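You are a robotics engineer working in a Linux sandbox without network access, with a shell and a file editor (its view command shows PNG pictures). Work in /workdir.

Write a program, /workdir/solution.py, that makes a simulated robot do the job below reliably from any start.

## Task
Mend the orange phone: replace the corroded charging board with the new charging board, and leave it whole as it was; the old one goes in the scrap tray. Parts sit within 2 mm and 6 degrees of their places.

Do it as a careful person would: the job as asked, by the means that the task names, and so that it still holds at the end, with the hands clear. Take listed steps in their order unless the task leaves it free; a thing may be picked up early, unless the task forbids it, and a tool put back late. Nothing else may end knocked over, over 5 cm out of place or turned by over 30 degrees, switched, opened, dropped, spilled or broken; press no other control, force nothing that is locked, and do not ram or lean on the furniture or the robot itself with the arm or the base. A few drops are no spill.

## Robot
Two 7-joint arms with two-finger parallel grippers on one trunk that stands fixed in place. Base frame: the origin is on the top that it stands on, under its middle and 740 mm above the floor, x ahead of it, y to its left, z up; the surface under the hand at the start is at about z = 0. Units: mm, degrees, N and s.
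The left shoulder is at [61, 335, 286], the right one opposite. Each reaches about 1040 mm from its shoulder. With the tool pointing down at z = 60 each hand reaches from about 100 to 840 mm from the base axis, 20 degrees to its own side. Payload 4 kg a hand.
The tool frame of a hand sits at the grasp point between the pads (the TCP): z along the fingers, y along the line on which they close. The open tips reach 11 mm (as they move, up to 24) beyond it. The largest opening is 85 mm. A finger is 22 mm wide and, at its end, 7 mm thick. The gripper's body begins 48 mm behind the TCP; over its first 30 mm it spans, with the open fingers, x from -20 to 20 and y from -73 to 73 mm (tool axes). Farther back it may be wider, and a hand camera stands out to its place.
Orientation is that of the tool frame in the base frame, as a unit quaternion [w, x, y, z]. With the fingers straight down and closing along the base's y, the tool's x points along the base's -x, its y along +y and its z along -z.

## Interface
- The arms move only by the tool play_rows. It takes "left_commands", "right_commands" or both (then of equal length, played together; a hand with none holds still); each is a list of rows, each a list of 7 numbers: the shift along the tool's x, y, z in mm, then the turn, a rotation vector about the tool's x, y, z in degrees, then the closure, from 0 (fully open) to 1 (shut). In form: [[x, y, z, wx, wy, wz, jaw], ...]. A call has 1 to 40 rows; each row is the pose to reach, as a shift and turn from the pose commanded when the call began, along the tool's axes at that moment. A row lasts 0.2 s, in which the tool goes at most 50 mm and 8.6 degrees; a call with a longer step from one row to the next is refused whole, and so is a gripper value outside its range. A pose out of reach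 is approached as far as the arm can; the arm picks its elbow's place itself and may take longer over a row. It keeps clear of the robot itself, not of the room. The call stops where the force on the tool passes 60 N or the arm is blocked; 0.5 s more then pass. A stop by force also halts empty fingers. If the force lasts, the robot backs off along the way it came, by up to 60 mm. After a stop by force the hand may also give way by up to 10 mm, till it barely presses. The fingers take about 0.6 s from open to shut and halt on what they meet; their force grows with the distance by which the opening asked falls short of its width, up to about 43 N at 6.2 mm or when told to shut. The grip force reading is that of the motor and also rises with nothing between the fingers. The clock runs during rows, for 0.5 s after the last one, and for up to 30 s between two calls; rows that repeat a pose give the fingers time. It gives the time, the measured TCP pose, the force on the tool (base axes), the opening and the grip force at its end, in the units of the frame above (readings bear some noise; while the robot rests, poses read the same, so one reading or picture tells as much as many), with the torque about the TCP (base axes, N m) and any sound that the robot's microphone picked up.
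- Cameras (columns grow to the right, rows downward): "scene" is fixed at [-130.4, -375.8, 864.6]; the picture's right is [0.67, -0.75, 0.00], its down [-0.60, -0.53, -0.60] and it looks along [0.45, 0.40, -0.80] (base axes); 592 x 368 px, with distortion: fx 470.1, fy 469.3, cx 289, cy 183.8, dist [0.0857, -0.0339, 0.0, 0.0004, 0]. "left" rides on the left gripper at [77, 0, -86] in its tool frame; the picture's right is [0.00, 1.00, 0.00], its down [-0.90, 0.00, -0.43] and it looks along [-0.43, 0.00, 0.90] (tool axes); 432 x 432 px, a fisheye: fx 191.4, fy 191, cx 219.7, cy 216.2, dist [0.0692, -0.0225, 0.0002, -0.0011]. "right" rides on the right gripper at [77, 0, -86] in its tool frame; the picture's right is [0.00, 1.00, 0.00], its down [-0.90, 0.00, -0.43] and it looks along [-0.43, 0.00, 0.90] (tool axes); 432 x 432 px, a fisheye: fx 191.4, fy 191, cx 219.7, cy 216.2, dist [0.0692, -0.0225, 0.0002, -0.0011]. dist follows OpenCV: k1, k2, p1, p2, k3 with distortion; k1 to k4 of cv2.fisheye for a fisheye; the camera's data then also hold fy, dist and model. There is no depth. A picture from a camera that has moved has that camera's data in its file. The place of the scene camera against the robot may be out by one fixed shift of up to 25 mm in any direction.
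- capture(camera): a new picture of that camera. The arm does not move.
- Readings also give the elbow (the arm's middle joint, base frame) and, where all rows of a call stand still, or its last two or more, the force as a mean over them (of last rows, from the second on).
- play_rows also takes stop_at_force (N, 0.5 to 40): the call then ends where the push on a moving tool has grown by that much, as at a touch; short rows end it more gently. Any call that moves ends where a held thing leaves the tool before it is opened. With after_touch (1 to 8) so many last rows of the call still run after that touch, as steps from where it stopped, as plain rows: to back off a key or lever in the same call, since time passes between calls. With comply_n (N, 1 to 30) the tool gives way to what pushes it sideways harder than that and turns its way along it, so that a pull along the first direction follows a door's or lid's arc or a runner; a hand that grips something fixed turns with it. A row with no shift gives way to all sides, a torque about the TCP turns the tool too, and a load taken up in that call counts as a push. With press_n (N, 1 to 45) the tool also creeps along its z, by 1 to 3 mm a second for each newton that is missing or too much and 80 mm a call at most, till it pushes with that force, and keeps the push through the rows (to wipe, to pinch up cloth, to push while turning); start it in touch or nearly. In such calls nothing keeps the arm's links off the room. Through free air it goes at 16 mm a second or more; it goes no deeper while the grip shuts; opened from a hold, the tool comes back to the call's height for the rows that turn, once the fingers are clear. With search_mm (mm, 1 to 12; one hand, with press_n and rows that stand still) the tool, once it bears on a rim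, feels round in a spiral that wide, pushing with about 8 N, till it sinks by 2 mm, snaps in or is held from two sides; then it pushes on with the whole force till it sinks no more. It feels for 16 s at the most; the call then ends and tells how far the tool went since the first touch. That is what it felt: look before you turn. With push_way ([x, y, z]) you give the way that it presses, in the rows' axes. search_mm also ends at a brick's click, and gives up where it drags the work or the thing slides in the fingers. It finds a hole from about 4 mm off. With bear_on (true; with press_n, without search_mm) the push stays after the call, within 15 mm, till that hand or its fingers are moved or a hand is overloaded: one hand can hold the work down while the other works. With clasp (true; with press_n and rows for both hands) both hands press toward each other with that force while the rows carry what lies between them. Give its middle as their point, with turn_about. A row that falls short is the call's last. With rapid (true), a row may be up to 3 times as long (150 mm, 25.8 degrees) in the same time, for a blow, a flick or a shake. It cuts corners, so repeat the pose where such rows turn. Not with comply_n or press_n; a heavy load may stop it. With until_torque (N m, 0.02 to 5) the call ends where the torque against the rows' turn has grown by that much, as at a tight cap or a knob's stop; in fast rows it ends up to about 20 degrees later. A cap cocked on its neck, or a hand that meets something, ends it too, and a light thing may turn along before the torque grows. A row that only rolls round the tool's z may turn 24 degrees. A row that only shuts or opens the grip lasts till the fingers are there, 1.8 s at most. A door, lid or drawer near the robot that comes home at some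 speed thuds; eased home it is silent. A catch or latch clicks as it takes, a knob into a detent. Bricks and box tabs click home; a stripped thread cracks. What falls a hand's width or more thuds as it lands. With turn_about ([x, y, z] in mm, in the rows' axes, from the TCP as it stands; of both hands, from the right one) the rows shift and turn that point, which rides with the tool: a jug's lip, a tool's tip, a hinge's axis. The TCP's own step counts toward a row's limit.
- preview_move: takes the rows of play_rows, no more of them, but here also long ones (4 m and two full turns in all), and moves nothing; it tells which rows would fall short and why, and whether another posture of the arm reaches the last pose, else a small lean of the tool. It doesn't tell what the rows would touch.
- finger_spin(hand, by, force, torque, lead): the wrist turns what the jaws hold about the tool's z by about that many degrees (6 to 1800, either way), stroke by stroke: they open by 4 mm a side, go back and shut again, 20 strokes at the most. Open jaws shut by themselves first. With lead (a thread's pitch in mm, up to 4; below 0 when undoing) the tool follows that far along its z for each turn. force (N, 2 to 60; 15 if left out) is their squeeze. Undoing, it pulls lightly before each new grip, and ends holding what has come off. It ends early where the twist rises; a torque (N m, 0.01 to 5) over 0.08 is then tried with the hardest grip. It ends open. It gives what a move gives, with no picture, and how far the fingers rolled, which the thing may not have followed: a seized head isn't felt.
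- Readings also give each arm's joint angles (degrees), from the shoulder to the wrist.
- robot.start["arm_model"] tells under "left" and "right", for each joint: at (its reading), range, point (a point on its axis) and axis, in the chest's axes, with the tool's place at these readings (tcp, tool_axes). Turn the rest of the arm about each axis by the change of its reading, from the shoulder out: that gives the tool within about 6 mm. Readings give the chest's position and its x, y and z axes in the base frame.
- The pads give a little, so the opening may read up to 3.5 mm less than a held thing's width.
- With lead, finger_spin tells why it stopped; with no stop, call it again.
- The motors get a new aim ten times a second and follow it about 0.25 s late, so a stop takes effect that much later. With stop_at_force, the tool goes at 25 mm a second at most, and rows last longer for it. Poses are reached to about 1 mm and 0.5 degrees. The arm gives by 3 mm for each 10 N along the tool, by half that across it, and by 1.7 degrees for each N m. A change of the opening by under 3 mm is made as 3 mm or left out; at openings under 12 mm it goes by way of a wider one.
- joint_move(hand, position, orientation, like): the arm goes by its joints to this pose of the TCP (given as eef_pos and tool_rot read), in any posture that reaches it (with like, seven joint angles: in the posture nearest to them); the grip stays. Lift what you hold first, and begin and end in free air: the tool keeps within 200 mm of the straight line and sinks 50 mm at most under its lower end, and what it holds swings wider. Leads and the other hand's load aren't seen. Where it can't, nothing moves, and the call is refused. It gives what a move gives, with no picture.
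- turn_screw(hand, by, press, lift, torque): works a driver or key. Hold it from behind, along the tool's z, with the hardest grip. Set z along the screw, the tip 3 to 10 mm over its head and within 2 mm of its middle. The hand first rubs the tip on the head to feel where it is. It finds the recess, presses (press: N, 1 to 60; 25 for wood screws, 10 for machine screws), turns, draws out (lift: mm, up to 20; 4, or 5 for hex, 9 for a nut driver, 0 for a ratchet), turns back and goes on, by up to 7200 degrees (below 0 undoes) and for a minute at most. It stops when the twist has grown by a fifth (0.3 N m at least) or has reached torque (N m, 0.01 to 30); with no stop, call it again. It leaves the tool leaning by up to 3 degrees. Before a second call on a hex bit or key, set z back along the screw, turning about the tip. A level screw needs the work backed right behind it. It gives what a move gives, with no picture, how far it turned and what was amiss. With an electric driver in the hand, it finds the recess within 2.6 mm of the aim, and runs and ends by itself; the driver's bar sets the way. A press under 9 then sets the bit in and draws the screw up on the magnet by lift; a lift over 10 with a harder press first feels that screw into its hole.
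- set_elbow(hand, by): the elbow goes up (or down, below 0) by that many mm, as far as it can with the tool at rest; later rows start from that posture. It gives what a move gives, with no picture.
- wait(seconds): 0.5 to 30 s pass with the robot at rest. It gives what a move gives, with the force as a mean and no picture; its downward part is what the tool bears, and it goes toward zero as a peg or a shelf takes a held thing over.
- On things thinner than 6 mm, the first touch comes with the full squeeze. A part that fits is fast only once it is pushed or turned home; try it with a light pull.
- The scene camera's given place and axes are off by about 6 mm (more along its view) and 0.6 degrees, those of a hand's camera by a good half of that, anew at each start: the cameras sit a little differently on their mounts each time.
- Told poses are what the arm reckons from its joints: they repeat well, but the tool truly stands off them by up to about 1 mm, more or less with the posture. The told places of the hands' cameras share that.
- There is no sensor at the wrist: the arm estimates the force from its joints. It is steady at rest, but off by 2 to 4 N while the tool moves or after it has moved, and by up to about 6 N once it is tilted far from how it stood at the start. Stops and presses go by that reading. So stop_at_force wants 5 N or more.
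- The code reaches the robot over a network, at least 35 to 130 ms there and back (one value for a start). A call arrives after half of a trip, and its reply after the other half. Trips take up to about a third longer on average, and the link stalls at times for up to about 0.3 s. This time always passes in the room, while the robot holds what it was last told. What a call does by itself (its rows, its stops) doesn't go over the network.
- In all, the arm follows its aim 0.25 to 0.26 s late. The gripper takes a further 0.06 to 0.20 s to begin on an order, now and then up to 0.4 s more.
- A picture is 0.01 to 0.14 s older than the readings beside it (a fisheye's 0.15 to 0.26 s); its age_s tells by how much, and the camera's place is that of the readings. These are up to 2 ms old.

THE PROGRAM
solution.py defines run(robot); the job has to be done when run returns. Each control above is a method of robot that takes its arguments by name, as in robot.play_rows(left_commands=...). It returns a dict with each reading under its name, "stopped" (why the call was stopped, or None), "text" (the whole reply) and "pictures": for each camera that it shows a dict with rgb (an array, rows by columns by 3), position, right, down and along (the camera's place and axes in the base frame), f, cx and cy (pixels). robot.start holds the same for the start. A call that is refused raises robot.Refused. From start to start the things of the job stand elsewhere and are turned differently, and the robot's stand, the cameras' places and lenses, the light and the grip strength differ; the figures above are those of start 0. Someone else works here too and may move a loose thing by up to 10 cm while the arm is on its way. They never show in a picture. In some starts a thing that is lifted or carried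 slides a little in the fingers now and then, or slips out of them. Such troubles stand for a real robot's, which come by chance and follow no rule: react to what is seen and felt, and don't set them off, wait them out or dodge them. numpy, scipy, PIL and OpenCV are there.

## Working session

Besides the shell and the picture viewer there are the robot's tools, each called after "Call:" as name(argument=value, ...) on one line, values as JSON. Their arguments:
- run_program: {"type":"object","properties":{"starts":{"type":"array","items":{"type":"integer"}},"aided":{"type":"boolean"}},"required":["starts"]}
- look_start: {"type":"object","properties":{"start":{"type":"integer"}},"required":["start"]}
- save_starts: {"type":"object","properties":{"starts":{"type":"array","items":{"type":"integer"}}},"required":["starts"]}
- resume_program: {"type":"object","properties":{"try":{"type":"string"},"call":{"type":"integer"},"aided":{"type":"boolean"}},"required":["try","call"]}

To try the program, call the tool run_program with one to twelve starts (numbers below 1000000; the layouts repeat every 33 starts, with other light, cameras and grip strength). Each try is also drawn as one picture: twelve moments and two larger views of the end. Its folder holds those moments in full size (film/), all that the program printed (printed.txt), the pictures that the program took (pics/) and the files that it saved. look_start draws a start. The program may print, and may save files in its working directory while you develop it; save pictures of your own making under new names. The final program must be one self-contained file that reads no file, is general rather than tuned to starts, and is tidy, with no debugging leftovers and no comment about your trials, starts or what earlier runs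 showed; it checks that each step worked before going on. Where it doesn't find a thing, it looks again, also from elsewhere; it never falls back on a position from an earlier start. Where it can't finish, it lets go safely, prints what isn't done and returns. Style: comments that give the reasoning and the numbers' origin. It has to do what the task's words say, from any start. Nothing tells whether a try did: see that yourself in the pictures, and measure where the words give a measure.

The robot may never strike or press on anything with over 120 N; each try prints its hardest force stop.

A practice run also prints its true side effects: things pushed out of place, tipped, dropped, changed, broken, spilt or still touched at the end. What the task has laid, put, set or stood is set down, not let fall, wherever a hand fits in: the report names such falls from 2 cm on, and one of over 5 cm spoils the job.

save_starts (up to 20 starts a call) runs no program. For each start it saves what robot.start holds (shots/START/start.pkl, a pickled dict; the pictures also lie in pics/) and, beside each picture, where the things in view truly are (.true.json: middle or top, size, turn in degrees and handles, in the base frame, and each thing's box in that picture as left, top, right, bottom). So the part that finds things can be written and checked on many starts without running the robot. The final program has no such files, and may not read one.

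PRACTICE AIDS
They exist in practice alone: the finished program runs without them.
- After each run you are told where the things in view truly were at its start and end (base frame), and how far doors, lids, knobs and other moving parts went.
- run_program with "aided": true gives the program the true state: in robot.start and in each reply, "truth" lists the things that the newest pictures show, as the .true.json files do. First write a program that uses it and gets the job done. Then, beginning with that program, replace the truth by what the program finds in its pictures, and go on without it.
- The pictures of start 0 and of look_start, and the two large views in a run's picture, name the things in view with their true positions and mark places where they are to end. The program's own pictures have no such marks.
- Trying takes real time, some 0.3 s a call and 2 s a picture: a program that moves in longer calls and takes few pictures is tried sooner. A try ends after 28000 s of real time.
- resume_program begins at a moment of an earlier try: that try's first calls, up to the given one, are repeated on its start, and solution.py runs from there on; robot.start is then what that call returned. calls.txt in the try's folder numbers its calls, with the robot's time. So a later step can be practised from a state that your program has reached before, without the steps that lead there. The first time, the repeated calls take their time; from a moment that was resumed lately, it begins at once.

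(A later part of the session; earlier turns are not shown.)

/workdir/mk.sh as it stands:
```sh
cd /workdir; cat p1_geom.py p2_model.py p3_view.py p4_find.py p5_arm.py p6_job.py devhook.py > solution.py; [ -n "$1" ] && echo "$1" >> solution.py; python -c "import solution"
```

```bash
cd /workdir; cat p6_job.py
```

```text
# ------------------------------------------------------------------ the job

# Places of the hand from which its camera, 240 mm up, overlooks the mat piece by piece.
LOOKOUTS = [pose(x, y, 150) for x, y in
            ((130, 0), (130, -150), (130, 160), (70, -170), (70, 170), (200, -190), (200, 190))]


def facing(at):
    """That pose or its reverse, whichever suits the hand: its camera must not jut toward the
    mast at the base's origin, so the hand heads ahead, and at the sides somewhat outward."""
    outward = np.degrees(np.arctan2(at[1, 3], at[0, 3])) / 2
    return at if np.cos(np.radians(yaw_of(at) - outward)) > 0 else at @ pose(yaw=180)


def rest_height(part):
    """The height of a part's top face when it is laid aside."""
    return part.thickness + (0 if part is COVER else REST_TOP)


class Job:
    def __init__(self, robot):
        self.left, self.right = Arm(robot, 'left'), Arm(robot, 'right')
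        self.holder = None
        self.places = {}        # where each part was last seen or let go
        self.rests = {}         # where each part can lie with its edges free for the fingers
        self.tray = None

    # -------------------------------------------------------------- getting to work

    def call(self, arm):
        """Brings an arm over the work, which has room for one only."""
        if arm.at_work:
            return
        for other in (self.left, self.right):
            if other.at_work or self.holder is None:
                other.park()
        arm.enter()
        if arm.holder is None:
            self.survey(arm)

    def survey(self, arm):
        """Measures the arm's camera and the holder against each other, from three places."""
        arm.open(85)
        if self.holder is None:
            arm.mount = rough_mount(arm.look())
            self.holder = self.spot(arm, 'the phone', pose(220), lambda view: patch_of_size(
                view, is_orange, view.hand[:2, 3], 40, 128, 58, slack=14))
        for side in (0, 20, -20):
            guess = level(self.holder, 0)
            views = [arm.look(guess @ pose(x, side, z))
                     for x, z in ((-50, 170), (-50, 80), (0, 75))]
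            result = calibrate(views, guess)
            if result:
                arm.mount, arm.holder = result
                arm.balance, self.holder = white_balance(views, arm.holder), arm.holder
                for part in (COVER, COIL, SPEAKER) if arm is self.right else (OLD_BOARD,):
                    self.places[part] = arm.holder @ part.seat
                return
        raise Trouble("the screws of the phone's holder can't be made out")

    # -------------------------------------------------------------- looking

    @staticmethod
    def spot(arm, name, near, finder):
        """What finder makes of a picture from where the hand is, or else from the lookouts,
        beginning with those nearest to a place."""
        found = finder(arm.look())
        for lookout in sorted(LOOKOUTS, key=lambda at: norm(at[:2, 3] - near[:2, 3])):
            if found is None:
                found = finder(arm.look(lookout))
        if found is None:
            raise Lost(f"{name} can't be found")
        return found

    def locate(self, arm, part):
        """The part's pose as a picture from right over it shows it now."""
        last = self.places.get(part)
        at = None if last is None else self.confirm(arm, part, last)
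        if at is None:
            arm.open(85)
            at = self.spot(arm, f'the {part.name}', arm.hand, lambda view: self.hunt(arm, part, view))
        self.places[part] = at
        return at

    def confirm(self, arm, part, guess):
        """The pose of a part that lies within 3 mm of the guess and as high, else None."""
        view = arm.look(level(facing(guess), max(CLEAR, guess[2, 3] + 40)))
        # In the phone the rims of the body and the battery would pass for a part's outline.
        in_phone = part is not COVER and within(arm.holder, 64, 29, guess[:3, 3])
        at, score = fit([view], part.marks if in_phone else part.edges, guess,
                        [2, 2, 0.01, 3, 0.01, 0.01])
        return at if score > 0.55 and norm(gap(guess, at)[0]) < 3 else None

    def hunt(self, arm, part, view):
        """Searches a picture for a part and takes a close look at what resembles it most."""
        rough = [fit([view], part.edges, at, [3, 3, 8, 8, 5, 5]) for z in (8, 34)
                 for at in search(view, part, view.hand[:2, 3], z, 150, count=10, apart=20)
                 if looks_like(view, part, at, close=False)]
        tried = [self.places[OLD_BOARD]] if part is NEW_BOARD else []
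        for at, score in sorted(rough, key=lambda pair: -pair[1])[:6]:
            if score > 0.5 and all(norm(at[:2, 3] - other[:2, 3]) > 30 for other in tried):
                tried.append(at)
                at = self.examine(arm, part, at)
                if at is not None:
                    return at
        return None

    def examine(self, arm, part, guess):
        """A part's pose at any height and tilt, from two close pictures 50 mm apart."""
        x, y = guess[:2, 3]
        views = [arm.look(pose(x, y - np.copysign(50, y), 80)), arm.look(pose(x, y, 80))]
        fits = [fit(views, part.edges, at, [3, 3, 8, 8, 10, 10], reach=4) for z in (3, 15, 27, 39)
                for at in search(views[1], part, (x, y), z, 30, count=3, apart=5)]
        least = max(0.5, max(score for _, score in fits) - 0.08)
        at = next((at for at, score in sorted(fits, key=lambda pair: -pair[1])
                   if score > least and looks_like(views[1], part, at, close=True)), None)
        if at is None:
            return None
        # The arm's errors leave such heights uncertain by 3 mm and a small part's tilt by 8
        # degrees. Where the part may lie level on its rest or seat, their height is the better.
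        for z in (rest_height(part), part.seat[2, 3]):
            if abs(at[2, 3] - z) < 5 and tilt_of(at) < (10 if part in BOARDS else 6):
                flat = fit(views[1:], part.edges, level(at, z), [3, 3, 0.01, 3, 0.01, 0.01], 4)[0]
                if self.rested(arm, part, flat) or self.seated(arm, part, flat):
                    return flat
        return at

    def find_rest(self, arm, part):
        """Where to lay a part aside: the cover on bare mat beside the parts board, the others
        on the foam rest of their size, turned as it is or across it."""
        arm.reach(LOOKOUTS[2])
        if part is COVER:
            wishes = [pose(x, y, 0, 90) for y in (165, 185, 145, 205) for x in (54, 48, 42)]
            spot = self.spot(arm, 'room for the cover', wishes[0], lambda view: next(
                (wish for wish in wishes if is_bare(view, wish)), None))
        else:
            size = (60, 28) if part is COIL else (26, 13.5)
            spot = self.spot(arm, 'a foam rest', arm.hand, lambda view: patch_of_size(
                view, is_pink, view.hand[:2, 3], REST_TOP, *size, slack=9))
            spot = pose(*spot[:3, 3], (yaw_of(spot) + 45) % 90 - 45)
        return raised(spot, part.thickness)

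    def find_tray(self, arm):
        return self.spot(arm, 'the scrap tray', arm.hand, lambda view: patch_of_size(
            view, is_red, view.hand[:2, 3], TRAY_RIM, 120, 90, slack=30))

    @staticmethod
    def seated(arm, part, at):
        """The pins and the body's lip leave a part 1.1 to 1.8 mm of play."""
        shift, turn = gap(arm.holder @ part.seat, at)
        return np.abs(shift).max() < 1.8 and norm(turn) < 4

    @staticmethod
    def rested(arm, part, at):
        """Whether a part that is to go into the phone lies level on a rest or, being the cover,
        on the mat. The holder's plate, 186 by 118 mm, is about as high as a rest."""
        return (part not in (OLD_BOARD, OVERTURNED) and abs(at[2, 3] - rest_height(part)) < 0.5
                and tilt_of(at) < 0.5 and not within(arm.holder, 93, 59, at[:3, 3]))

    # -------------------------------------------------------------- handling

    def pick(self, arm, part, at, failures):
        """Grips a part by its side edges and lifts it clear. A board that lies on a bare top
        offers no edges and is taken by its USB socket, 9 mm wide; after two failures with
        one of these grips, the other is tried."""
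        seated, rested = self.seated(arm, part, at), self.rested(arm, part, at)
        loose = not (seated or rested)
        # The height of a loose part is less sure: the fingers feel their way from farther off.
        hover, depth = (30, part.depth + 3) if loose else (4, part.depth)
        if seated:
            depth = part.depth_in_phone
        by_socket = part in (OLD_BOARD, NEW_BOARD) and loose != (failures % 3 == 2)
        width, play, x = (9, 8, np.mean(SOCKET[:2])) if by_socket else (part.width, part.play, 0)
        grip = at @ pose(x, 0, tip_depth(width))
        if part in (OLD_BOARD, OVERTURNED):
            grip = facing(grip)

        def sunk():
            return -(inv(grip) @ arm.hand)[2, 3]
        arm.open(width + play)
        arm.reach(grip @ pose(z=hover + 6))
        arm.settle(grip @ pose(z=hover))
        arm.feel(sunk() - depth)
        if sunk() < (-5 if loose or by_socket else 1.5):
            raise Trouble('the fingers are stopped before they reach it')
        arm.heard = ''
        if part is COVER:       # its clips may take more of a pull than a light pinch holds
            arm.open(0)
        else:
            arm.pinch(width)
        if abs(arm.opening - width) > 1.2:
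            raise Trouble(f'the fingers closed to {arm.opening} mm')
        # The fingers centre the part and square it.
        arm.held_width = width
        arm.grasp = pose(*(inv(arm.hand) @ at)[:3, 3] * [1, 0, 1], yaw_of(inv(grip) @ at))
        if rested and not by_socket:
            self.gauge(arm, part, [1.5, 0.2, 0.1, 0.4, 0.2, 0.2])
        if part is COVER:
            arm.move(raised(arm.hand, 12), step=3)
        elif arm.feel(9 if seated else 4):
            raise Trouble("it doesn't come free")
        # The board can cling to the loudspeaker box. It then hides the holder's red jaw.
        if part is SPEAKER and seated:
            strip = apply(arm.hand @ arm.grasp, grid(-13, -11, -13, 13, -4, 1))
            if is_red(arm.look().colours(strip)).mean() < 0.3:
                raise Trouble('the board under it comes along')

    @staticmethod
    def gauge(arm, part, spread):
        """Measures how the part sits between the fingers."""
        view = arm.look()
        at, score = fit([view], part.marks, arm.hand @ arm.grasp, spread, reach=4)
        if score < 0.4:
            raise Trouble("it isn't seen between the fingers")
        arm.grasp = inv(arm.hand) @ at

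    def carry(self, arm, part, goal):
        """Takes the held part to over a pose, slowly and no higher than the things on the way
        ask for: should it slip, it falls a short way and stays near."""
        lowest = min(-tip_depth(arm.opening), arm.grasp[2, 3] - part.thickness - 3)
        half = part.width / 2 + 20      # the fingers thicken toward their links
        load = apply(arm.grasp, grid(part.length[0] - 11, part.length[1] + 11, -half, half, 0, 6))
        # The phone with the holder's jaws and knob; then the tray. Parts on rests reach 17 mm.
        obstacles = [(arm.holder @ pose(-10), 85, 29, 39)]
        if self.tray is not None:
            obstacles.append((self.tray, 62, 47, TRAY_RIM))
        path = [level(arm.hand, 0), *line(level(arm.hand, 0), level(goal @ inv(arm.grasp), 0), 10)]
        tops = [max([17] + [top for *area, top in obstacles if within(*area, apply(at, load)).any()])
                for at in path]
        arm.move(*[raised(at, max(tops[max(0, k - 1):k + 2]) + 4 - lowest)
                   for k, at in enumerate(path)], step=12)

    def release(self, arm, part):
        self.places[part], arm.grasp = arm.hand @ arm.grasp, None
        arm.open(arm.opening + 7)
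        arm.rise()

    def set_down(self, arm, part, goal):
        """Lets the part go once it or the fingertips touch what it is to lie on."""
        self.carry(arm, part, goal)
        if not arm.feel(goal[2, 3] - (arm.hand @ arm.grasp)[2, 3] - 6):
            raise Trouble('nothing is felt where it was to lie')
        self.release(arm, part)
        self.places[part] = level(self.places[part], goal[2, 3])

    def insert(self, arm, part):
        """Lowers the held part onto its pins. Where it stops on top of them, it is lifted,
        measured anew and tried a little to each side."""
        seat = arm.holder @ part.seat
        self.carry(arm, part, seat)
        for x, y in ((0, 0), (0, 0), (1.2, 0), (-1.2, 0), (0, 1.2), (0, -1.2)):
            # A part that slides in the fingers goes down; one picture can't tell that from a shift.
            self.gauge(arm, part, [0.3, 0.15, 4, 0.3, 0.5, 0.2])
            hover = level(seat @ pose(x, y) @ inv(arm.grasp), arm.hand[2, 3])
            arm.settle(hover)
            touched = arm.feel(seat[2, 3] - (arm.hand @ arm.grasp)[2, 3] - 6)
            if not touched:
                raise Trouble('nothing is felt in the phone')
            if (arm.hand @ arm.grasp)[2, 3] < seat[2, 3] + 3.8:
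                self.release(arm, part)
                self.places[part] = seat
                return
            arm.move(hover, step=4)
        self.set_down(arm, part, self.rests[part])

    def let_go(self, arm, part):
        """Frees the hand after trouble; a part that it still holds is set down where it is."""
        if arm.grasp is not None and arm.opening > arm.held_width - 1.5:
            arm.feel(-60)
            self.release(arm, part)
            return
        if arm.grasp is not None:
            self.places[part] = arm.grasp = None
        arm.open(arm.opening + 7)
        arm.rise()

    def bring(self, arm, part, arrived, deliver):
        """Looks at a part, and takes it on until the look shows it where it belongs."""
        failures = 0
        for _ in range(8):
            at = self.locate(arm, part)
            if arrived(at):
                return
            try:
                self.pick(arm, part, at, failures)
                failures = 0
                deliver(at)
            except Trouble as trouble:
                print(f'{part.name}: {trouble}')
                failures += arm.grasp is None
                self.let_go(arm, part)
        raise Trouble(f"the {part.name} doesn't get to its place")

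    # -------------------------------------------------------------- the steps

    def take_out(self, arm, part):
        self.rests[part] = self.find_rest(arm, part)
        self.bring(arm, part, lambda at: self.rested(arm, part, at),
                   lambda at: self.set_down(arm, part, self.rests[part]))

    def scrap(self, arm, _):
        def arrived(at):
            if at[2, 3] > TRAY_RIM - 4:
                return False
            self.tray = self.find_tray(arm)
            return within(self.tray, 56, 41, at[:3, 3])

        def deliver(_):
            for _ in range(3):      # the tray is loose, so it is looked at again on arrival
                goal = pose(*self.tray[:2, 3], TRAY_FLOOR + part.thickness, yaw_of(arm.grasp))
                self.carry(arm, part, goal)
                self.tray = self.find_tray(arm)
                if norm(self.tray[:2, 3] - goal[:2, 3]) < 8:
                    break
            self.set_down(arm, part, goal)
        arm.reach(LOOKOUTS[1])
        self.tray = self.find_tray(arm)
        for part in (OLD_BOARD, OVERTURNED, OLD_BOARD):      # a fall may turn it over
            try:
                self.bring(arm, part, arrived, deliver)
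                self.places[OLD_BOARD] = self.places[part]
                return
            except Lost:
                pass
        raise Lost("the corroded board can't be found")

    def put_in(self, arm, part):
        def deliver(at):
            if self.rested(arm, part, at):
                self.rests[part] = at
            if self.rested(arm, part, at) and arm.held_width == part.width:
                self.insert(arm, part)
            else:       # an uncertain grip isn't good enough for the pins
                self.set_down(arm, part, self.rests[part])

        def arrived(at):
            if part not in self.rests and not self.rested(arm, part, at):
                self.rests[part] = self.find_rest(arm, part)
            return self.seated(arm, part, at)
        self.bring(arm, part, arrived, deliver)

    def press_home(self, arm, part):
        """Presses on the cover's middle with shut fingers, some 5 N more with each 2 mm that
        the arm gives, till the clips snap. Push fits take 45 N at most."""
        arm.open(0)
        arm.reach(arm.holder @ part.seat @ pose(z=tip_depth(0) + 6))
        if not arm.feel(-12):
            raise Trouble("the cover isn't felt")
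        for _ in range(14):
            if 'snap' not in arm.heard and arm.force[2] < 50:
                arm.move(arm.hand @ pose(z=-2), step=1.1)
        arm.move(arm.hand @ pose(z=45), step=10)
        arm.open(85)
        if 'snap' not in arm.heard or not self.seated(arm, part, self.locate(arm, part)):
            raise Trouble("the cover's clips don't snap in")


def run(robot):
    job = Job(robot)
    steps = [('take off', job.take_out, job.right, COVER),
             ('take out', job.take_out, job.right, COIL),
             ('take out', job.take_out, job.right, SPEAKER),
             ('scrap', job.scrap, job.left, OLD_BOARD),
             ('put in', job.put_in, job.left, NEW_BOARD),
             ('put back', job.put_in, job.right, SPEAKER),
             ('put back', job.put_in, job.right, COIL),
             ('put back', job.put_in, job.right, COVER),
             ('press home', job.press_home, job.right, COVER)]
    try:
        while steps:
            _, step, arm, part = steps[0]
            job.call(arm)
            step(arm, part)
            steps.pop(0)
        print('The phone is mended.')
    except (Trouble, robot.Refused) as trouble:
        print(f'Stopped: {trouble}. Not done: '
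              + ', '.join(f'{words} the {part.name}' for words, _, _, part in steps))
        job.let_go(arm, part)
    if arm.at_work:
        arm.park()
```

```bash
cd /workdir; sh mk.sh; cat rep.py; cat last.sh; ls; ls tries 2>/dev/null | tail -5
```

```text
import glob,sys,re,numpy as np
def nums(t): return [float(x) for x in re.findall(r'-?\d+\.?\d*',t)]
for d in sorted(glob.glob(f'runs/{sys.argv[1]}_*')):
    L=[l.rstrip() for l in open(d+'/printed.txt') if l.strip()]; out=[]; cur=''
    for l in L:
        m=re.match(r'\[\d+ \d+\] (.*)',l)
        if not m:
            if 'is mended' not in l and 'injected' not in l: out.append(l.split('. Not done')[0][:150])
            continue
        b=m[1].strip()
        if b.startswith('PICK'): cur=b[5:16]
        if b.startswith(('confirm','gauge')):
            sc=float(b.split('score')[1].split()[0]); v=np.abs(nums(b.split(' d ')[1]))
            if sc<0.66 or v[:2].max()>1.6 or v[2]>1.9 or v[3:].max()>2.5: out.append(b+' '+cur)
        if b.startswith('examine') and (b.endswith('None') or 'new' not in b or any('DROP new' in o for o in out)): out.append(re.sub(r'\[.*?\]','',b,1))
        if b.startswith('LOC') and 'seat' in b and np.abs(nums(b.split('seat')[1])[:2]).max()>1.15: out.append(l)
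        if b.startswith('HEARD') and not re.search('pop|snap',b): out.append(l)
    print('==',d[5:],'OK' if any('is mended' in l for l in L) else 'FAIL',L[-1]); 
    for o in out[:int(sys.argv[2]) if len(sys.argv)>2 else 14]: print('   ',re.sub(r'\s+',' ',o))
d=$(ls -d /workdir/runs/* | tail -1); grep -v '^$' $d/printed.txt | cut -c1-${1:-200}; tail -1 $d/calls.txt; echo $d
cal.pkl
cam.py
dev.py
devhook.py
dv.py
e1.py
e10.py
e2.py
e3.py
e4.py
e5.py
e6.py
e7.py
e8.py
e9.py
ed.py
kin.py
last.sh
lib.py
lib2.py
mk.sh
mont.py
mounts.pkl
mounts2.pkl
p1_geom.py
p2_model.py
p3_view.py
p4_find.py
p5_arm.py
p6_job.py
pics
rep.py
runs
shots
show.py
slides.py
solution.py
start0
t1.py
t10.py
t11.py
t12.py
t13.py
t14.py
t15.py
t16.py
t17.py
t18.py
t19.py
t2.py
t3.py
t4.py
t5.py
t6.py
t7.py
t8.py
t9.py
tab.py
v
vis0.py
x1.py
x2.py
x3.py
```

Call:
run_program(starts=[31,32,33,34,35,36,37,38,39,40,41,42], aided=true)

```text
start 31: the program ran to its end; ended at 411 s after 233 calls; force stops 0; side effects: none; picture: runs/026_start31/film.png
truly, at the start (base frame, mm): phone body middle [187.0, -40.0, 31.0], turned -90.0 degrees; orange back cover middle [187.0, -40.0, 34.0], turned -90.0 degrees; scrap tray top [237.0, -215.0, 4.0], turned -90.0 degrees; leaflet middle [482.0, -39.0, 133.0], turned -100.0 degrees; scrap tray middle [237.0, -215.0, 12.0], turned -90.0 degrees
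truly, at the end (base frame, mm): rugged phone battery middle [184.0, -40.0, 32.0], turned -90.0 degrees; new charging board middle [138.0, -40.0, 34.0], turned -90.0 degrees; loudspeaker box middle [142.0, -40.0, 35.0], turned -90.0 degrees; coil plate middle [177.0, -40.0, 38.0], turned -90.0 degrees; phone body middle [187.0, -40.0, 31.0], turned -90.0 degrees; orange back cover middle [187.0, -40.0, 34.0], turned -90.0 degrees; corroded charging board middle [233.0, -215.0, 6.0], turned -90.0 degrees; scrap tray top [237.0, -215.0, 4.0], turned -90.0 degrees; scrap tray middle [237.0, -215.0, 12.0], turned -90.0 degrees; leaflet middle [482.0, -39.0, 133.0], turned -100.0 degrees; parts board middle [177.0, 145.0, 7.0], turned -90.0 degrees; parts board middle [104.0, -215.0, 7.0], turned -85.0 degrees

start 32: the program ran to its end; ended at 382 s after 211 calls; force stops 0; side effects: none; picture: runs/026_start32/film.png
truly, at the start (base frame, mm): new charging board middle [95.0, -168.0, 15.0], turned -96.0 degrees; phone body middle [187.0, -40.0, 31.0], turned -90.0 degrees; orange back cover middle [187.0, -40.0, 34.0], turned -90.0 degrees; scrap tray top [237.0, -215.0, 4.0], turned -90.0 degrees; leaflet middle [464.0, 13.0, 133.0], turned -76.0 degrees; scrap tray middle [237.0, -215.0, 12.0], turned -90.0 degrees
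truly, at the end (base frame, mm): rugged phone battery middle [184.0, -40.0, 32.0], turned -90.0 degrees; new charging board middle [138.0, -40.0, 34.0], turned -90.0 degrees; loudspeaker box middle [142.0, -39.0, 35.0], turned -90.0 degrees; coil plate middle [178.0, -40.0, 38.0], turned -90.0 degrees; phone body middle [187.0, -40.0, 31.0], turned -90.0 degrees; orange back cover middle [187.0, -40.0, 34.0], turned -90.0 degrees; corroded charging board middle [233.0, -214.0, 6.0], turned -90.0 degrees; scrap tray top [237.0, -215.0, 4.0], turned -90.0 degrees; scrap tray middle [237.0, -215.0, 12.0], turned -90.0 degrees; leaflet middle [464.0, 13.0, 133.0], turned -76.0 degrees; parts board middle [177.0, 145.0, 7.0], turned -90.0 degrees

start 33: the program ran to its end; ended at 401 s after 231 calls; force stops 0; side effects: none; picture: runs/026_start33/film.png
truly, at the start (base frame, mm): new charging board middle [61.0, -123.0, 15.0], turned -82.0 degrees; phone body middle [187.0, 10.0, 31.0], turned -90.0 degrees; orange back cover middle [187.0, 10.0, 34.0], turned -90.0 degrees; scrap tray top [241.0, -125.0, 4.0], turned 31.0 degrees; leaflet middle [437.0, 94.0, 133.0], turned -91.0 degrees; scrap tray middle [241.0, -125.0, 12.0], turned 31.0 degrees; parts board middle [177.0, 195.0, 7.0], turned -90.0 degrees
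truly, at the end (base frame, mm): rugged phone battery middle [184.0, 10.0, 32.0], turned -90.0 degrees; new charging board middle [138.0, 10.0, 34.0], turned -89.0 degrees; loudspeaker box middle [142.0, 10.0, 35.0], turned -89.0 degrees; coil plate middle [177.0, 10.0, 38.0], turned -90.0 degrees; phone body middle [187.0, 10.0, 31.0], turned -90.0 degrees; orange back cover middle [187.0, 10.0, 34.0], turned -90.0 degrees; corroded charging board middle [236.0, -125.0, 6.0], turned -90.0 degrees; scrap tray top [241.0, -125.0, 4.0], turned 31.0 degrees; leaflet middle [437.0, 94.0, 133.0], turned -91.0 degrees; scrap tray middle [241.0, -125.0, 12.0], turned 31.0 degrees; parts board middle [177.0, 195.0, 7.0], turned -90.0 degrees

start 34: the program ran to its end; ended at 401 s after 218 calls; force stops 0; side effects: none; picture: runs/026_start34/film.png
truly, at the start (base frame, mm): new charging board middle [40.0, -163.0, 15.0], turned -119.0 degrees; phone body middle [187.0, -40.0, 31.0], turned -90.0 degrees; orange back cover middle [187.0, -40.0, 34.0], turned -90.0 degrees; scrap tray top [237.0, -215.0, 4.0], turned -90.0 degrees; leaflet middle [449.0, -48.0, 133.0], turned -78.0 degrees; scrap tray middle [237.0, -215.0, 12.0], turned -90.0 degrees; parts board middle [177.0, 145.0, 7.0], turned -90.0 degrees; parts board middle [40.0, -163.0, 7.0], turned -119.0 degrees
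truly, at the end (base frame, mm): rugged phone battery middle [184.0, -40.0, 32.0], turned -90.0 degrees; new charging board middle [138.0, -40.0, 34.0], turned -90.0 degrees; loudspeaker box middle [142.0, -40.0, 35.0], turned -90.0 degrees; coil plate middle [178.0, -40.0, 38.0], turned -90.0 degrees; phone body middle [187.0, -40.0, 31.0], turned -90.0 degrees; orange back cover middle [187.0, -40.0, 34.0], turned -90.0 degrees; corroded charging board middle [233.0, -214.0, 6.0], turned -90.0 degrees; scrap tray top [237.0, -215.0, 4.0], turned -90.0 degrees; scrap tray middle [237.0, -215.0, 12.0], turned -90.0 degrees; leaflet middle [449.0, -48.0, 133.0], turned -78.0 degrees; parts board middle [177.0, 145.0, 7.0], turned -90.0 degrees

start 35: the program ran to its end; ended at 395 s after 223 calls; force stops 0; side effects: none; picture: runs/026_start35/film.png
truly, at the start (base frame, mm): new charging board middle [118.0, -176.0, 15.0], turned -83.0 degrees; phone body middle [187.0, -40.0, 31.0], turned -90.0 degrees; orange back cover middle [187.0, -40.0, 34.0], turned -90.0 degrees; scrap tray top [237.0, -215.0, 4.0], turned -90.0 degrees; leaflet middle [474.0, -70.0, 133.0], turned -89.0 degrees
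truly, at the end (base frame, mm): rugged phone battery middle [184.0, -40.0, 32.0], turned -90.0 degrees; new charging board middle [138.0, -40.0, 34.0], turned -90.0 degrees; loudspeaker box middle [142.0, -39.0, 35.0], turned -90.0 degrees; coil plate middle [178.0, -40.0, 38.0], turned -90.0 degrees; phone body middle [187.0, -40.0, 31.0], turned -90.0 degrees; orange back cover middle [187.0, -40.0, 34.0], turned -90.0 degrees; corroded charging board middle [234.0, -215.0, 6.0], turned -90.0 degrees; scrap tray top [237.0, -215.0, 4.0], turned -90.0 degrees; leaflet middle [474.0, -70.0, 133.0], turned -89.0 degrees; scrap tray middle [237.0, -215.0, 12.0], turned -90.0 degrees; parts board middle [177.0, 145.0, 7.0], turned -90.0 degrees; parts board middle [118.0, -176.0, 7.0], turned -83.0 degrees

start 36: the program ran to its end; ended at 406 s after 222 calls; force stops 0; side effects: none; picture: runs/026_start36/film.png
truly, at the start (base frame, mm): new charging board middle [76.0, -189.0, 15.0], turned -72.0 degrees; phone body middle [187.0, -40.0, 31.0], turned -90.0 degrees; orange back cover middle [187.0, -40.0, 34.0], turned -90.0 degrees; scrap tray top [237.0, -215.0, 4.0], turned -90.0 degrees; leaflet middle [483.0, -155.0, 133.0], turned -103.0 degrees
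truly, at the end (base frame, mm): rugged phone battery middle [184.0, -40.0, 32.0], turned -90.0 degrees; new charging board middle [139.0, -40.0, 34.0], turned -90.0 degrees; loudspeaker box middle [142.0, -40.0, 35.0], turned -90.0 degrees; coil plate middle [178.0, -40.0, 38.0], turned -90.0 degrees; phone body middle [187.0, -40.0, 31.0], turned -90.0 degrees; orange back cover middle [187.0, -40.0, 34.0], turned -90.0 degrees; corroded charging board middle [233.0, -215.0, 6.0], turned -90.0 degrees; scrap tray top [237.0, -215.0, 4.0], turned -90.0 degrees; leaflet middle [483.0, -155.0, 133.0], turned -103.0 degrees; scrap tray middle [237.0, -215.0, 12.0], turned -90.0 degrees; parts board middle [177.0, 145.0, 7.0], turned -90.0 degrees

start 37: the program ran to its end; ended at 411 s after 235 calls; force stops 0; side effects: none; picture: runs/026_start37/film.png
truly, at the start (base frame, mm): new charging board middle [82.0, -173.0, 15.0], turned -94.0 degrees; phone body middle [187.0, -40.0, 31.0], turned -90.0 degrees; orange back cover middle [187.0, -40.0, 34.0], turned -90.0 degrees; scrap tray top [237.0, -215.0, 4.0], turned -90.0 degrees; leaflet middle [432.0, -110.0, 133.0], turned -93.0 degrees; scrap tray middle [237.0, -215.0, 12.0], turned -90.0 degrees
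truly, at the end (base frame, mm): rugged phone battery middle [184.0, -40.0, 32.0], turned -90.0 degrees; new charging board middle [138.0, -40.0, 34.0], turned -90.0 degrees; loudspeaker box middle [142.0, -40.0, 35.0], turned -90.0 degrees; coil plate middle [178.0, -40.0, 38.0], turned -90.0 degrees; phone body middle [187.0, -40.0, 31.0], turned -90.0 degrees; orange back cover middle [187.0, -40.0, 34.0], turned -90.0 degrees; corroded charging board middle [233.0, -213.0, 6.0], turned -90.0 degrees; scrap tray top [237.0, -215.0, 4.0], turned -90.0 degrees; leaflet middle [432.0, -110.0, 133.0], turned -93.0 degrees; scrap tray middle [237.0, -215.0, 12.0], turned -90.0 degrees; parts board middle [177.0, 145.0, 7.0], turned -90.0 degrees

start 38: the program ran to its end; ended at 406 s after 231 calls; force stops 0; side effects: none; picture: runs/026_start38/film.png
truly, at the start (base frame, mm): new charging board middle [59.0, -208.0, 15.0], turned -109.0 degrees; phone body middle [187.0, -40.0, 31.0], turned -90.0 degrees; orange back cover middle [187.0, -40.0, 34.0], turned -90.0 degrees; scrap tray top [237.0, -215.0, 4.0], turned -90.0 degrees; leaflet middle [471.0, -124.0, 133.0], turned -101.0 degrees; scrap tray middle [237.0, -215.0, 12.0], turned -90.0 degrees
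truly, at the end (base frame, mm): rugged phone battery middle [184.0, -40.0, 32.0], turned -90.0 degrees; new charging board middle [138.0, -40.0, 34.0], turned -90.0 degrees; loudspeaker box middle [142.0, -40.0, 35.0], turned -90.0 degrees; coil plate middle [178.0, -40.0, 38.0], turned -90.0 degrees; phone body middle [187.0, -40.0, 31.0], turned -90.0 degrees; orange back cover middle [187.0, -40.0, 34.0], turned -90.0 degrees; corroded charging board middle [233.0, -214.0, 6.0], turned -90.0 degrees; scrap tray top [237.0, -215.0, 4.0], turned -90.0 degrees; leaflet middle [471.0, -124.0, 133.0], turned -101.0 degrees; scrap tray middle [237.0, -215.0, 12.0], turned -90.0 degrees; parts board middle [177.0, 145.0, 7.0], turned -90.0 degrees

start 39: the program ran to its end; ended at 282 s after 157 calls; force stops 0; side effects: none; picture: runs/026_start39/film.png
truly, at the start (base frame, mm): new charging board middle [77.0, -185.0, 15.0], turned -77.0 degrees; phone body middle [187.0, -40.0, 31.0], turned -90.0 degrees; orange back cover middle [187.0, -40.0, 34.0], turned -90.0 degrees; scrap tray top [237.0, -215.0, 4.0], turned -90.0 degrees; leaflet middle [450.0, -150.0, 133.0], turned -74.0 degrees; scrap tray middle [237.0, -215.0, 12.0], turned -90.0 degrees
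truly, at the end (base frame, mm): rugged phone battery middle [184.0, -40.0, 32.0], turned -90.0 degrees; new charging board middle [77.0, -185.0, 15.0], turned -77.0 degrees; loudspeaker box middle [142.0, -40.0, 35.0], turned -90.0 degrees; coil plate middle [178.0, 59.0, 6.0], turned -84.0 degrees; phone body middle [187.0, -40.0, 31.0], turned -90.0 degrees; orange back cover middle [54.0, 165.0, 6.0], turned 0.0 degrees; corroded charging board middle [138.0, -40.0, 34.0], turned -90.0 degrees; scrap tray top [237.0, -215.0, 4.0], turned -90.0 degrees; leaflet middle [450.0, -150.0, 133.0], turned -74.0 degrees; scrap tray middle [237.0, -215.0, 12.0], turned -90.0 degrees; parts board middle [177.0, 145.0, 7.0], turned -90.0 degrees

start 40: the program ran to its end; ended at 399 s after 228 calls; force stops 0; side effects: none; picture: runs/026_start40/film.png
truly, at the start (base frame, mm): new charging board middle [49.0, -167.0, 15.0], turned -90.0 degrees; phone body middle [187.0, -40.0, 31.0], turned -90.0 degrees; orange back cover middle [187.0, -40.0, 34.0], turned -90.0 degrees; scrap tray top [224.0, -170.0, 4.0], turned 102.0 degrees; leaflet middle [466.0, -113.0, 133.0], turned -73.0 degrees; parts board middle [177.0, 145.0, 7.0], turned -90.0 degrees; scrap tray middle [224.0, -170.0, 12.0], turned 102.0 degrees
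truly, at the end (base frame, mm): rugged phone battery middle [184.0, -40.0, 32.0], turned -90.0 degrees; new charging board middle [138.0, -40.0, 34.0], turned -90.0 degrees; loudspeaker box middle [143.0, -40.0, 35.0], turned -90.0 degrees; coil plate middle [178.0, -40.0, 38.0], turned -90.0 degrees; phone body middle [187.0, -40.0, 31.0], turned -90.0 degrees; orange back cover middle [187.0, -40.0, 34.0], turned -90.0 degrees; corroded charging board middle [220.0, -169.0, 6.0], turned -90.0 degrees; scrap tray top [224.0, -170.0, 4.0], turned 102.0 degrees; leaflet middle [466.0, -113.0, 133.0], turned -73.0 degrees; scrap tray middle [224.0, -170.0, 12.0], turned 102.0 degrees; parts board middle [177.0, 145.0, 7.0], turned -90.0 degrees

start 41: the program ran to its end; ended at 412 s after 236 calls; force stops 0; side effects: none; picture: runs/026_start41/film.png
truly, at the start (base frame, mm): new charging board middle [99.0, -193.0, 15.0], turned -99.0 degrees; phone body middle [187.0, -40.0, 31.0], turned -90.0 degrees; orange back cover middle [187.0, -40.0, 34.0], turned -90.0 degrees; scrap tray top [237.0, -215.0, 4.0], turned -90.0 degrees; leaflet middle [474.0, -77.0, 133.0], turned -92.0 degrees; scrap tray middle [237.0, -215.0, 12.0], turned -90.0 degrees
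truly, at the end (base frame, mm): rugged phone battery middle [184.0, -40.0, 32.0], turned -90.0 degrees; new charging board middle [138.0, -40.0, 34.0], turned -90.0 degrees; loudspeaker box middle [141.0, -40.0, 35.0], turned -90.0 degrees; coil plate middle [178.0, -40.0, 38.0], turned -90.0 degrees; phone body middle [187.0, -40.0, 31.0], turned -90.0 degrees; orange back cover middle [187.0, -40.0, 34.0], turned -90.0 degrees; corroded charging board middle [234.0, -215.0, 6.0], turned -90.0 degrees; scrap tray top [237.0, -215.0, 4.0], turned -90.0 degrees; leaflet middle [474.0, -77.0, 133.0], turned -92.0 degrees; scrap tray middle [237.0, -215.0, 12.0], turned -90.0 degrees; parts board middle [177.0, 145.0, 7.0], turned -90.0 degrees

start 42: the program ran to its end; ended at 425 s after 248 calls; force stops 0; side effects: none; picture: runs/026_start42/film.png
truly, at the start (base frame, mm): new charging board middle [80.0, -191.0, 15.0], turned -110.0 degrees; phone body middle [187.0, -40.0, 31.0], turned -90.0 degrees; orange back cover middle [187.0, -40.0, 34.0], turned -90.0 degrees; scrap tray top [237.0, -215.0, 4.0], turned -90.0 degrees; leaflet middle [476.0, -60.0, 133.0], turned -99.0 degrees; scrap tray middle [237.0, -215.0, 12.0], turned -90.0 degrees
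truly, at the end (base frame, mm): rugged phone battery middle [184.0, -40.0, 32.0], turned -90.0 degrees; new charging board middle [138.0, -40.0, 34.0], turned -90.0 degrees; loudspeaker box middle [143.0, -39.0, 35.0], turned -90.0 degrees; coil plate middle [178.0, -40.0, 38.0], turned -90.0 degrees; phone body middle [187.0, -40.0, 31.0], turned -90.0 degrees; orange back cover middle [187.0, -40.0, 34.0], turned -90.0 degrees; corroded charging board middle [233.0, -213.0, 6.0], turned -90.0 degrees; scrap tray top [237.0, -215.0, 4.0], turned -90.0 degrees; scrap tray middle [237.0, -215.0, 12.0], turned -90.0 degrees; leaflet middle [476.0, -60.0, 133.0], turned -99.0 degrees; parts board middle [177.0, 145.0, 7.0], turned -90.0 degrees
```

```bash
cd /workdir; python rep.py 026 20; grep -v '^$' runs/026_start39/printed.txt | cut -c1-170 | head -70
```

```text
== 026_start31 OK [233 411] END
    loudspeaker box: the board under it comes along
== 026_start32 OK [211 382] END
== 026_start33 OK [231 401] END
    confirm #31 score 1.00 d [-0.3 0.9 0. 3. 0. 0. ] new board [
== 026_start34 OK [218 401] END
    gauge #37 score 0.60 d [ 0.1 0. 0. -0. 0.1 0.2] loudspeaker
== 026_start35 OK [223 395] END
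    gauge #37 score 0.92 d [ 0. -0. -3.8 0.3 0.4 0.1] coil plate 
== 026_start36 OK [222 406] END
== 026_start37 OK [235 411] END
== 026_start38 OK [231 406] END
    examine #27 new board None
== 026_start39 FAIL [157 282] END
    coil plate: stopped in row 15 (right hand): the held thing left the tool; the commanded pose is now the measured one
    examine #13 coil plate [178.3 59.7 6.9 5.8 -0.5 8.6]
    coil plate: the fingers closed to 45.2 mm
    coil plate: the fingers closed to 45.2 mm
    coil plate: the fingers closed to 45.2 mm
    coil plate: the fingers closed to 45.2 mm
    coil plate: the fingers closed to 45.2 mm
    coil plate: the fingers closed to 45.2 mm
    coil plate: the fingers closed to 45.2 mm
    Stopped: the coil plate doesn't get to its place
== 026_start40 OK [228 399] END
    gauge #42 score 1.00 d [ 0.2 -0. -3.4 -0.1 -0.1 0. ] back cover 
== 026_start41 OK [236 412] END
    loudspeaker box: the board under it comes along
    examine #29 new board None
    gauge #46 score 1.00 d [-0.2 0. -4.6 0.1 -0. -0. ] back cover 
== 026_start42 OK [248 425] END
    loudspeaker box: the board under it comes along
    [235 399] LOC back cover [186.8 -39. 39.9 -0.6 0. 0. ] seat [-1.2 0.5 0. -0.1]
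[14 39] SURVEY right [186.6 -39.6  -0.1  -0.    0.    0. ] [ 1.9  3.9  2.7 -0.   0.2 -0.1]
[16 42] REST back cover [ 54. 165.  12.  90.]
[18 44]    confirm #7 score 1.00 d [-0.1 -0.1  0.  -0.1  0.   0. ]
[18 44] LOC back cover [186.6 -39.6  39.9  -0.1   0.    0. ] seat [-0.1 -0.1  0.  -0.1]
[22 51]    feel -12.0 False [186.5 -39.7  51.2  -0.2] F [1.  0.4 1.2]
[24 55] HEARD pop
[24 55] PICK back cover [  0.1   0.  -11.3   0.    0.    0. ] w 58.0 depth 7.8
[27 70]    feel -29.6 True [ 54.4 165.3  22.9  89.8] F [1.6 1.7 0.7]
[31 74]    confirm #8 score 1.00 d [-0.2  1.  -0.  -0.  -0.   0. ]
[31 74] LOC back cover [ 53.4 165.3  12.   89.8  -0.    0. ]  
[33 77] REST coil plate [176.4 111.   14.7   0. ]
[35 80]    confirm #10 score 0.98 d [ 0.3 -0.1  0.  -0.   0.   0. ]
[35 80] LOC coil plate [178.  -39.7  38.6  -0.1   0.    0. ] seat [ 0.3 -0.1  0.  -0. ]
[41 89]    feel -11.5 False [177.4 -39.4  52.3  -0.3] F [2.2 0.4 0.4]
[45 95]    feel 9.0 False [177.8 -39.3  61.1  -0.3] F [ 1.7  1.  -0.7]
[45 95] PICK coil plate [  0.6  -0.  -13.9   0.    0.    0. ] w 48.1 depth 7.2
coil plate: stopped in row 15 (right hand): the held thing left the tool; the commanded pose is now the measured one
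[54 111]    examine #13 coil plate [178.3  59.7   7.2   5.6  -0.5  10. ] [178.3  59.7   6.9   5.8  -0.5   8.6]
[54 111] LOC coil plate [178.3  59.7   6.9   5.8  -0.5   8.6]  
[62 129]    feel -40.9 True [178.5  56.5  29.6   5.9] F [2.4 0.5 0.8]
coil plate: the fingers closed to 45.2 mm
[69 136]    confirm #14 score 0.94 d [-0.   0.1  0.   0.1  0.   0. ]
[69 136] LOC coil plate [178.3  59.8   6.9   5.9  -0.6   8.6]  
[75 150]    feel -40.3 True [177.8  55.8  29.6   5.9] F [0.3 1.  0.5]
coil plate: the fingers closed to 45.2 mm
[82 156]    confirm #15 score 0.89 d [-0.   0.   0.  -0.1  0.   0. ]
[82 156] LOC coil plate [178.2  59.8   6.9   5.8  -0.5   8.6]  
[87 168]    feel -39.6 True [177.4  56.4  29.7   5.6] F [1.8 0.2 1.7]
coil plate: the fingers closed to 45.2 mm
[94 176]    confirm #16 score 0.95 d [-0.1 -0.4  0.   0.1  0.   0. ]
[94 176] LOC coil plate [178.2  59.4   6.8   5.9  -0.6   8.6]  
[101 191]    feel -40.2 True [177.7  56.7  29.6   6.3] F [ 1.1 -0.7  1.5]
coil plate: the fingers closed to 45.2 mm
[108 198]    confirm #17 score 0.94 d [ 0.   0.5  0.  -0.  -0.   0. ]
[108 198] LOC coil plate [178.2  59.9   6.9   5.9  -0.6   8.6]  
[116 214]    feel -40.0 True [178.   56.7  29.8   5.7] F [2.  0.3 1.1]
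coil plate: the fingers closed to 45.2 mm
[123 221]    confirm #18 score 0.94 d [-0. -0.  0. -0.  0.  0.]
[123 221] LOC coil plate [178.1  59.8   6.9   5.9  -0.6   8.6]  
[131 237]    feel -40.7 True [177.7  57.1  29.6   5.7] F [2.1 1.5 0.7]
coil plate: the fingers closed to 45.2 mm
[138 244]    confirm #19 score 0.90 d [ 0.1 -0.4  0.  -0.   0.   0. ]
[138 244] LOC coil plate [178.2  59.4   6.8   5.9  -0.6   8.6]  
[148 263]    feel -40.3 True [178.   56.3  29.3   5.9] F [1.  0.2 2.2]
coil plate: the fingers closed to 45.2 mm
Stopped: the coil plate doesn't get to its place. Not done: take out the coil plate, take out the loudspeaker box, scrap the corroded board, put in the new board, put bac
[157 282] END/workdir/rep.py:15: DeprecationWarning: 'count' is passed as positional argument
  if b.startswith('examine') and (b.endswith('None') or 'new' not in b or any('DROP new' in o for o in out)): out.append(re.sub(r'\[.*?\]','',b,1))
```

```bash
cd /workdir; cat dv.py; for s in 31 41 42; do grep -v '^$' runs/026_start$s/printed.txt | cut -c1-170 | grep -B6 -A10 'comes along'; echo; done; ls runs/026_start31 | head -60
```

```text
import pickle,glob,sys
exec(''.join(open(f).read() for f in ['p1_geom.py','p2_model.py','p3_view.py','p4_find.py','p5_arm.py','p6_job.py']))
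np.set_printoptions(precision=1,suppress=True,linewidth=170)
from mont import mont
def V(run,n):
    f=glob.glob(f'runs/{run}*/{n:03}_*.pkl')[0] if isinstance(n,int) else n
    d=pickle.load(open(f,'rb')); v=View(d['pic'],d['hand'],d['w'],d['mount'],d['balance']); v.d=d; return v
def six(T): return np.r_[T[:3,3],Rotation.from_matrix(T[:3,:3]).as_rotvec(degrees=True)[::-1]]
def plan(v,at,half,sc): return np.ascontiguousarray(v.plan(at,half,sc)[0][::-1,::-1,::-1].clip(0,255).astype(np.uint8))
def draw(v,edges,at,half=35,sc=6):
    im=plan(v,at,half,sc)
    P=apply(at,silhouette(v,edges,at)); ok=v.sees(P); e=apply(inv(at),v.camera[:3,3]); Q=apply(inv(at),P); Q=e+(Q-e)*(e[2]/(e[2]-Q[:,2]))[:,None]
    for q,k in zip(Q,ok): cv2.circle(im,(int(round((half-q[1])*sc)),int(round((half-q[0])*sc))),1,(0,255,0) if k else (0,0,255),-1)
    return im
[57 113] LOC coil plate [177.3 111.1  14.7   0.3   0.   -0. ]  
[59 115] REST loudspeaker box [207.7 190.1  17.    0. ]
[61 117]    confirm #16 score 0.94 d [ 0.4  0.1  0.   0.2  0.  -0. ]
[61 117] LOC loudspeaker box [142.1 -39.5  37.    0.1   0.   -0. ] seat [0.4 0.1 0.  0.2]
[65 124]    feel -11.2 False [141.5 -39.3  51.5   0.2] F [ 0.8 -0.6 -0.1]
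[69 129]    feel 9.0 False [141.9 -39.3  60.5   0.2] F [-0.5 -1.4 -1.8]
loudspeaker box: the board under it comes along
[73 135]    feel -60.0 True [141.8 -39.5  51.4   0.3] F [ 0.4 -1.8 -2.6]
[77 139]    confirm #18 score 1.00 d [-0.2  0.2  0.  -0.6  0.   0. ]
[77 139] LOC loudspeaker box [142.3 -39.3  37.1  -0.2   0.    0. ] seat [ 0.6  0.3  0.1 -0.1]
[82 146]    feel -10.6 False [142.2 -39.3  51.5  -0.3] F [ 0.1 -1.6 -1.1]
[86 152]    feel 9.0 False [142.4 -39.1  61.5  -0.3] F [ 1.7 -0.8 -2.4]
[87 152] PICK loudspeaker box [  0.    0.  -15.6   0.    0.    0. ] w 48.0 depth 5.5
[90 163]    feel -16.0 True [207.3 190.4  31.7  -0.2] F [-0.3  1.2 -0.6]
[94 167]    confirm #20 score 0.74 d [-0.4  0.3 -0.   0.5 -0.  -0. ]
[94 167] LOC loudspeaker box [206.9 190.7  17.    0.3  -0.   -0. ]  
[104 193] SURVEY left [186.9 -39.9  -0.   -0.1   0.    0. ] [ 1.4  4.6 -4.8 -0.3 -0.3 -0.1]

[53 107] LOC coil plate [177.3 111.4  14.7  -0.3   0.   -0. ]  
[55 109] REST loudspeaker box [206.5 189.6  17.    0. ]
[57 111]    confirm #13 score 1.00 d [-0.  -0.2  0.  -0.2  0.   0. ]
[57 111] LOC loudspeaker box [141.1 -40.4  36.8  -0.2   0.    0. ] seat [-0.  -0.2  0.  -0.2]
[61 117]    feel -10.8 False [141.5 -39.8  51.1  -0.3] F [ 0.2 -0.6  0.8]
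[65 123]    feel 9.0 False [141.1 -40.4  60.6  -0.3] F [ 0.7 -1.  -1.4]
loudspeaker box: the board under it comes along
[69 129]    feel -60.0 True [141.  -39.9  51.   -0.3] F [-0.3 -1.6  0.6]
[73 132]    confirm #15 score 1.00 d [ 0.2 -0.   0.   0.2  0.   0. ]
[73 132] LOC loudspeaker box [140.8 -39.9  36.7  -0.1  -0.3   0.1] seat [-0.3  0.3 -0.1 -0.2]
[77 138]    feel -11.1 False [140.1 -39.7  50.3   0.1] F [ 0.5 -0.2  0.3]
[81 144]    feel 9.0 False [140.1 -39.6  59.7   0.1] F [ 2.1 -1.5 -0.9]
[82 144] PICK loudspeaker box [  0.7   0.  -14.    0.    0.    0. ] w 48.1 depth 7.1
[85 156]    feel -17.4 True [206.2 189.9  30.9   0.1] F [ 0.5 -0.7  0.6]
[89 160]    confirm #17 score 0.78 d [ 0.2  0.1 -0.   0.4  0.   0. ]
[89 160] LOC loudspeaker box [207.1 189.9  17.    0.5   0.    0. ]  
[99 185] SURVEY left [186.9 -40.   -0.2   0.3   0.    0. ] [ 3.8  1.3 -2.6 -0.2  0.6 -0.3]

[61 110] LOC coil plate [178.4 111.5  14.7  -0.2   0.    0. ]  
[63 112] REST loudspeaker box [208.1 189.8  17.    0. ]
[65 114]    confirm #13 score 1.00 d [-0.2 -0.4  0.   0.5 -0.   0. ]
[65 114] LOC loudspeaker box [142.8 -39.5  36.9  -0.1  -0.    0. ] seat [-0.2 -0.4  0.   0.5]
[73 125]    feel -10.4 False [143.1 -39.4  52.    0. ] F [ 0.9 -0.1  0.2]
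[77 131]    feel 9.0 False [142.6 -38.8  60.6  -0.6] F [ 0.6 -1.1 -0.4]
loudspeaker box: the board under it comes along
[81 137]    feel -60.0 True [142.4 -39.5  51.6  -0.6] F [ 0.7 -0.3  0.9]
[85 141]    confirm #15 score 1.00 d [ 0.1  0.6  0.  -0.1  0.   0. ]
[85 141] LOC loudspeaker box [142.2 -38.9  36.6  -0.7  -0.1   0. ] seat [-0.8  0.2 -0.3 -0.1]
[91 149]    feel -10.3 False [142.2 -38.6  51.5  -0.6] F [ 0.4 -0.1 -0.6]
[94 154]    feel 9.0 False [142.4 -37.9  60.6  -0.5] F [ 0.4  0.7 -0.7]
[95 154] PICK loudspeaker box [  0.2   0.  -14.9   0.    0.    0. ] w 47.9 depth 6.3
[98 166]    feel -16.3 True [207.6 189.1  32.1   0. ] F [ 1.  -0.2  1.1]
[102 170]    confirm #17 score 0.98 d [-0.4  0.4 -0.  -0.2 -0.  -0. ]
[102 170] LOC loudspeaker box [207.4 189.6  17.   -0.2  -0.   -0. ]  
[112 196] SURVEY left [187.4 -39.7  -0.2  -0.2   0.    0. ] [-0.9 -0.2 -3.8  0.2 -0.5  0.1]

001_survey.pkl
002_spot.pkl
003_survey.pkl
004_survey.pkl
005_survey.pkl
006_survey.pkl
007_survey.pkl
008_survey.pkl
009_spot.pkl
010_confirm.pkl
011_confirm.pkl
012_spot.pkl
013_confirm.pkl
014_confirm.pkl
015_spot.pkl
016_confirm.pkl
017_pick.pkl
018_confirm.pkl
019_pick.pkl
020_confirm.pkl
021_survey.pkl
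022_survey.pkl
023_survey.pkl
024_spot.pkl
025_confirm.pkl
026_spot.pkl
027_spot.pkl
028_confirm.pkl
029_spot.pkl
030_spot.pkl
031_spot.pkl
032_examine.pkl
033_examine.pkl
034_gauge.pkl
035_gauge.pkl
036_confirm.pkl
037_confirm.pkl
038_gauge.pkl
039_gauge.pkl
040_confirm.pkl
041_confirm.pkl
042_gauge.pkl
043_gauge.pkl
044_confirm.pkl
045_confirm.pkl
046_gauge.pkl
047_gauge.pkl
048_confirm.pkl
049_confirm.pkl
calls.txt
film
film.png
pics
printed.txt
solution.py
```

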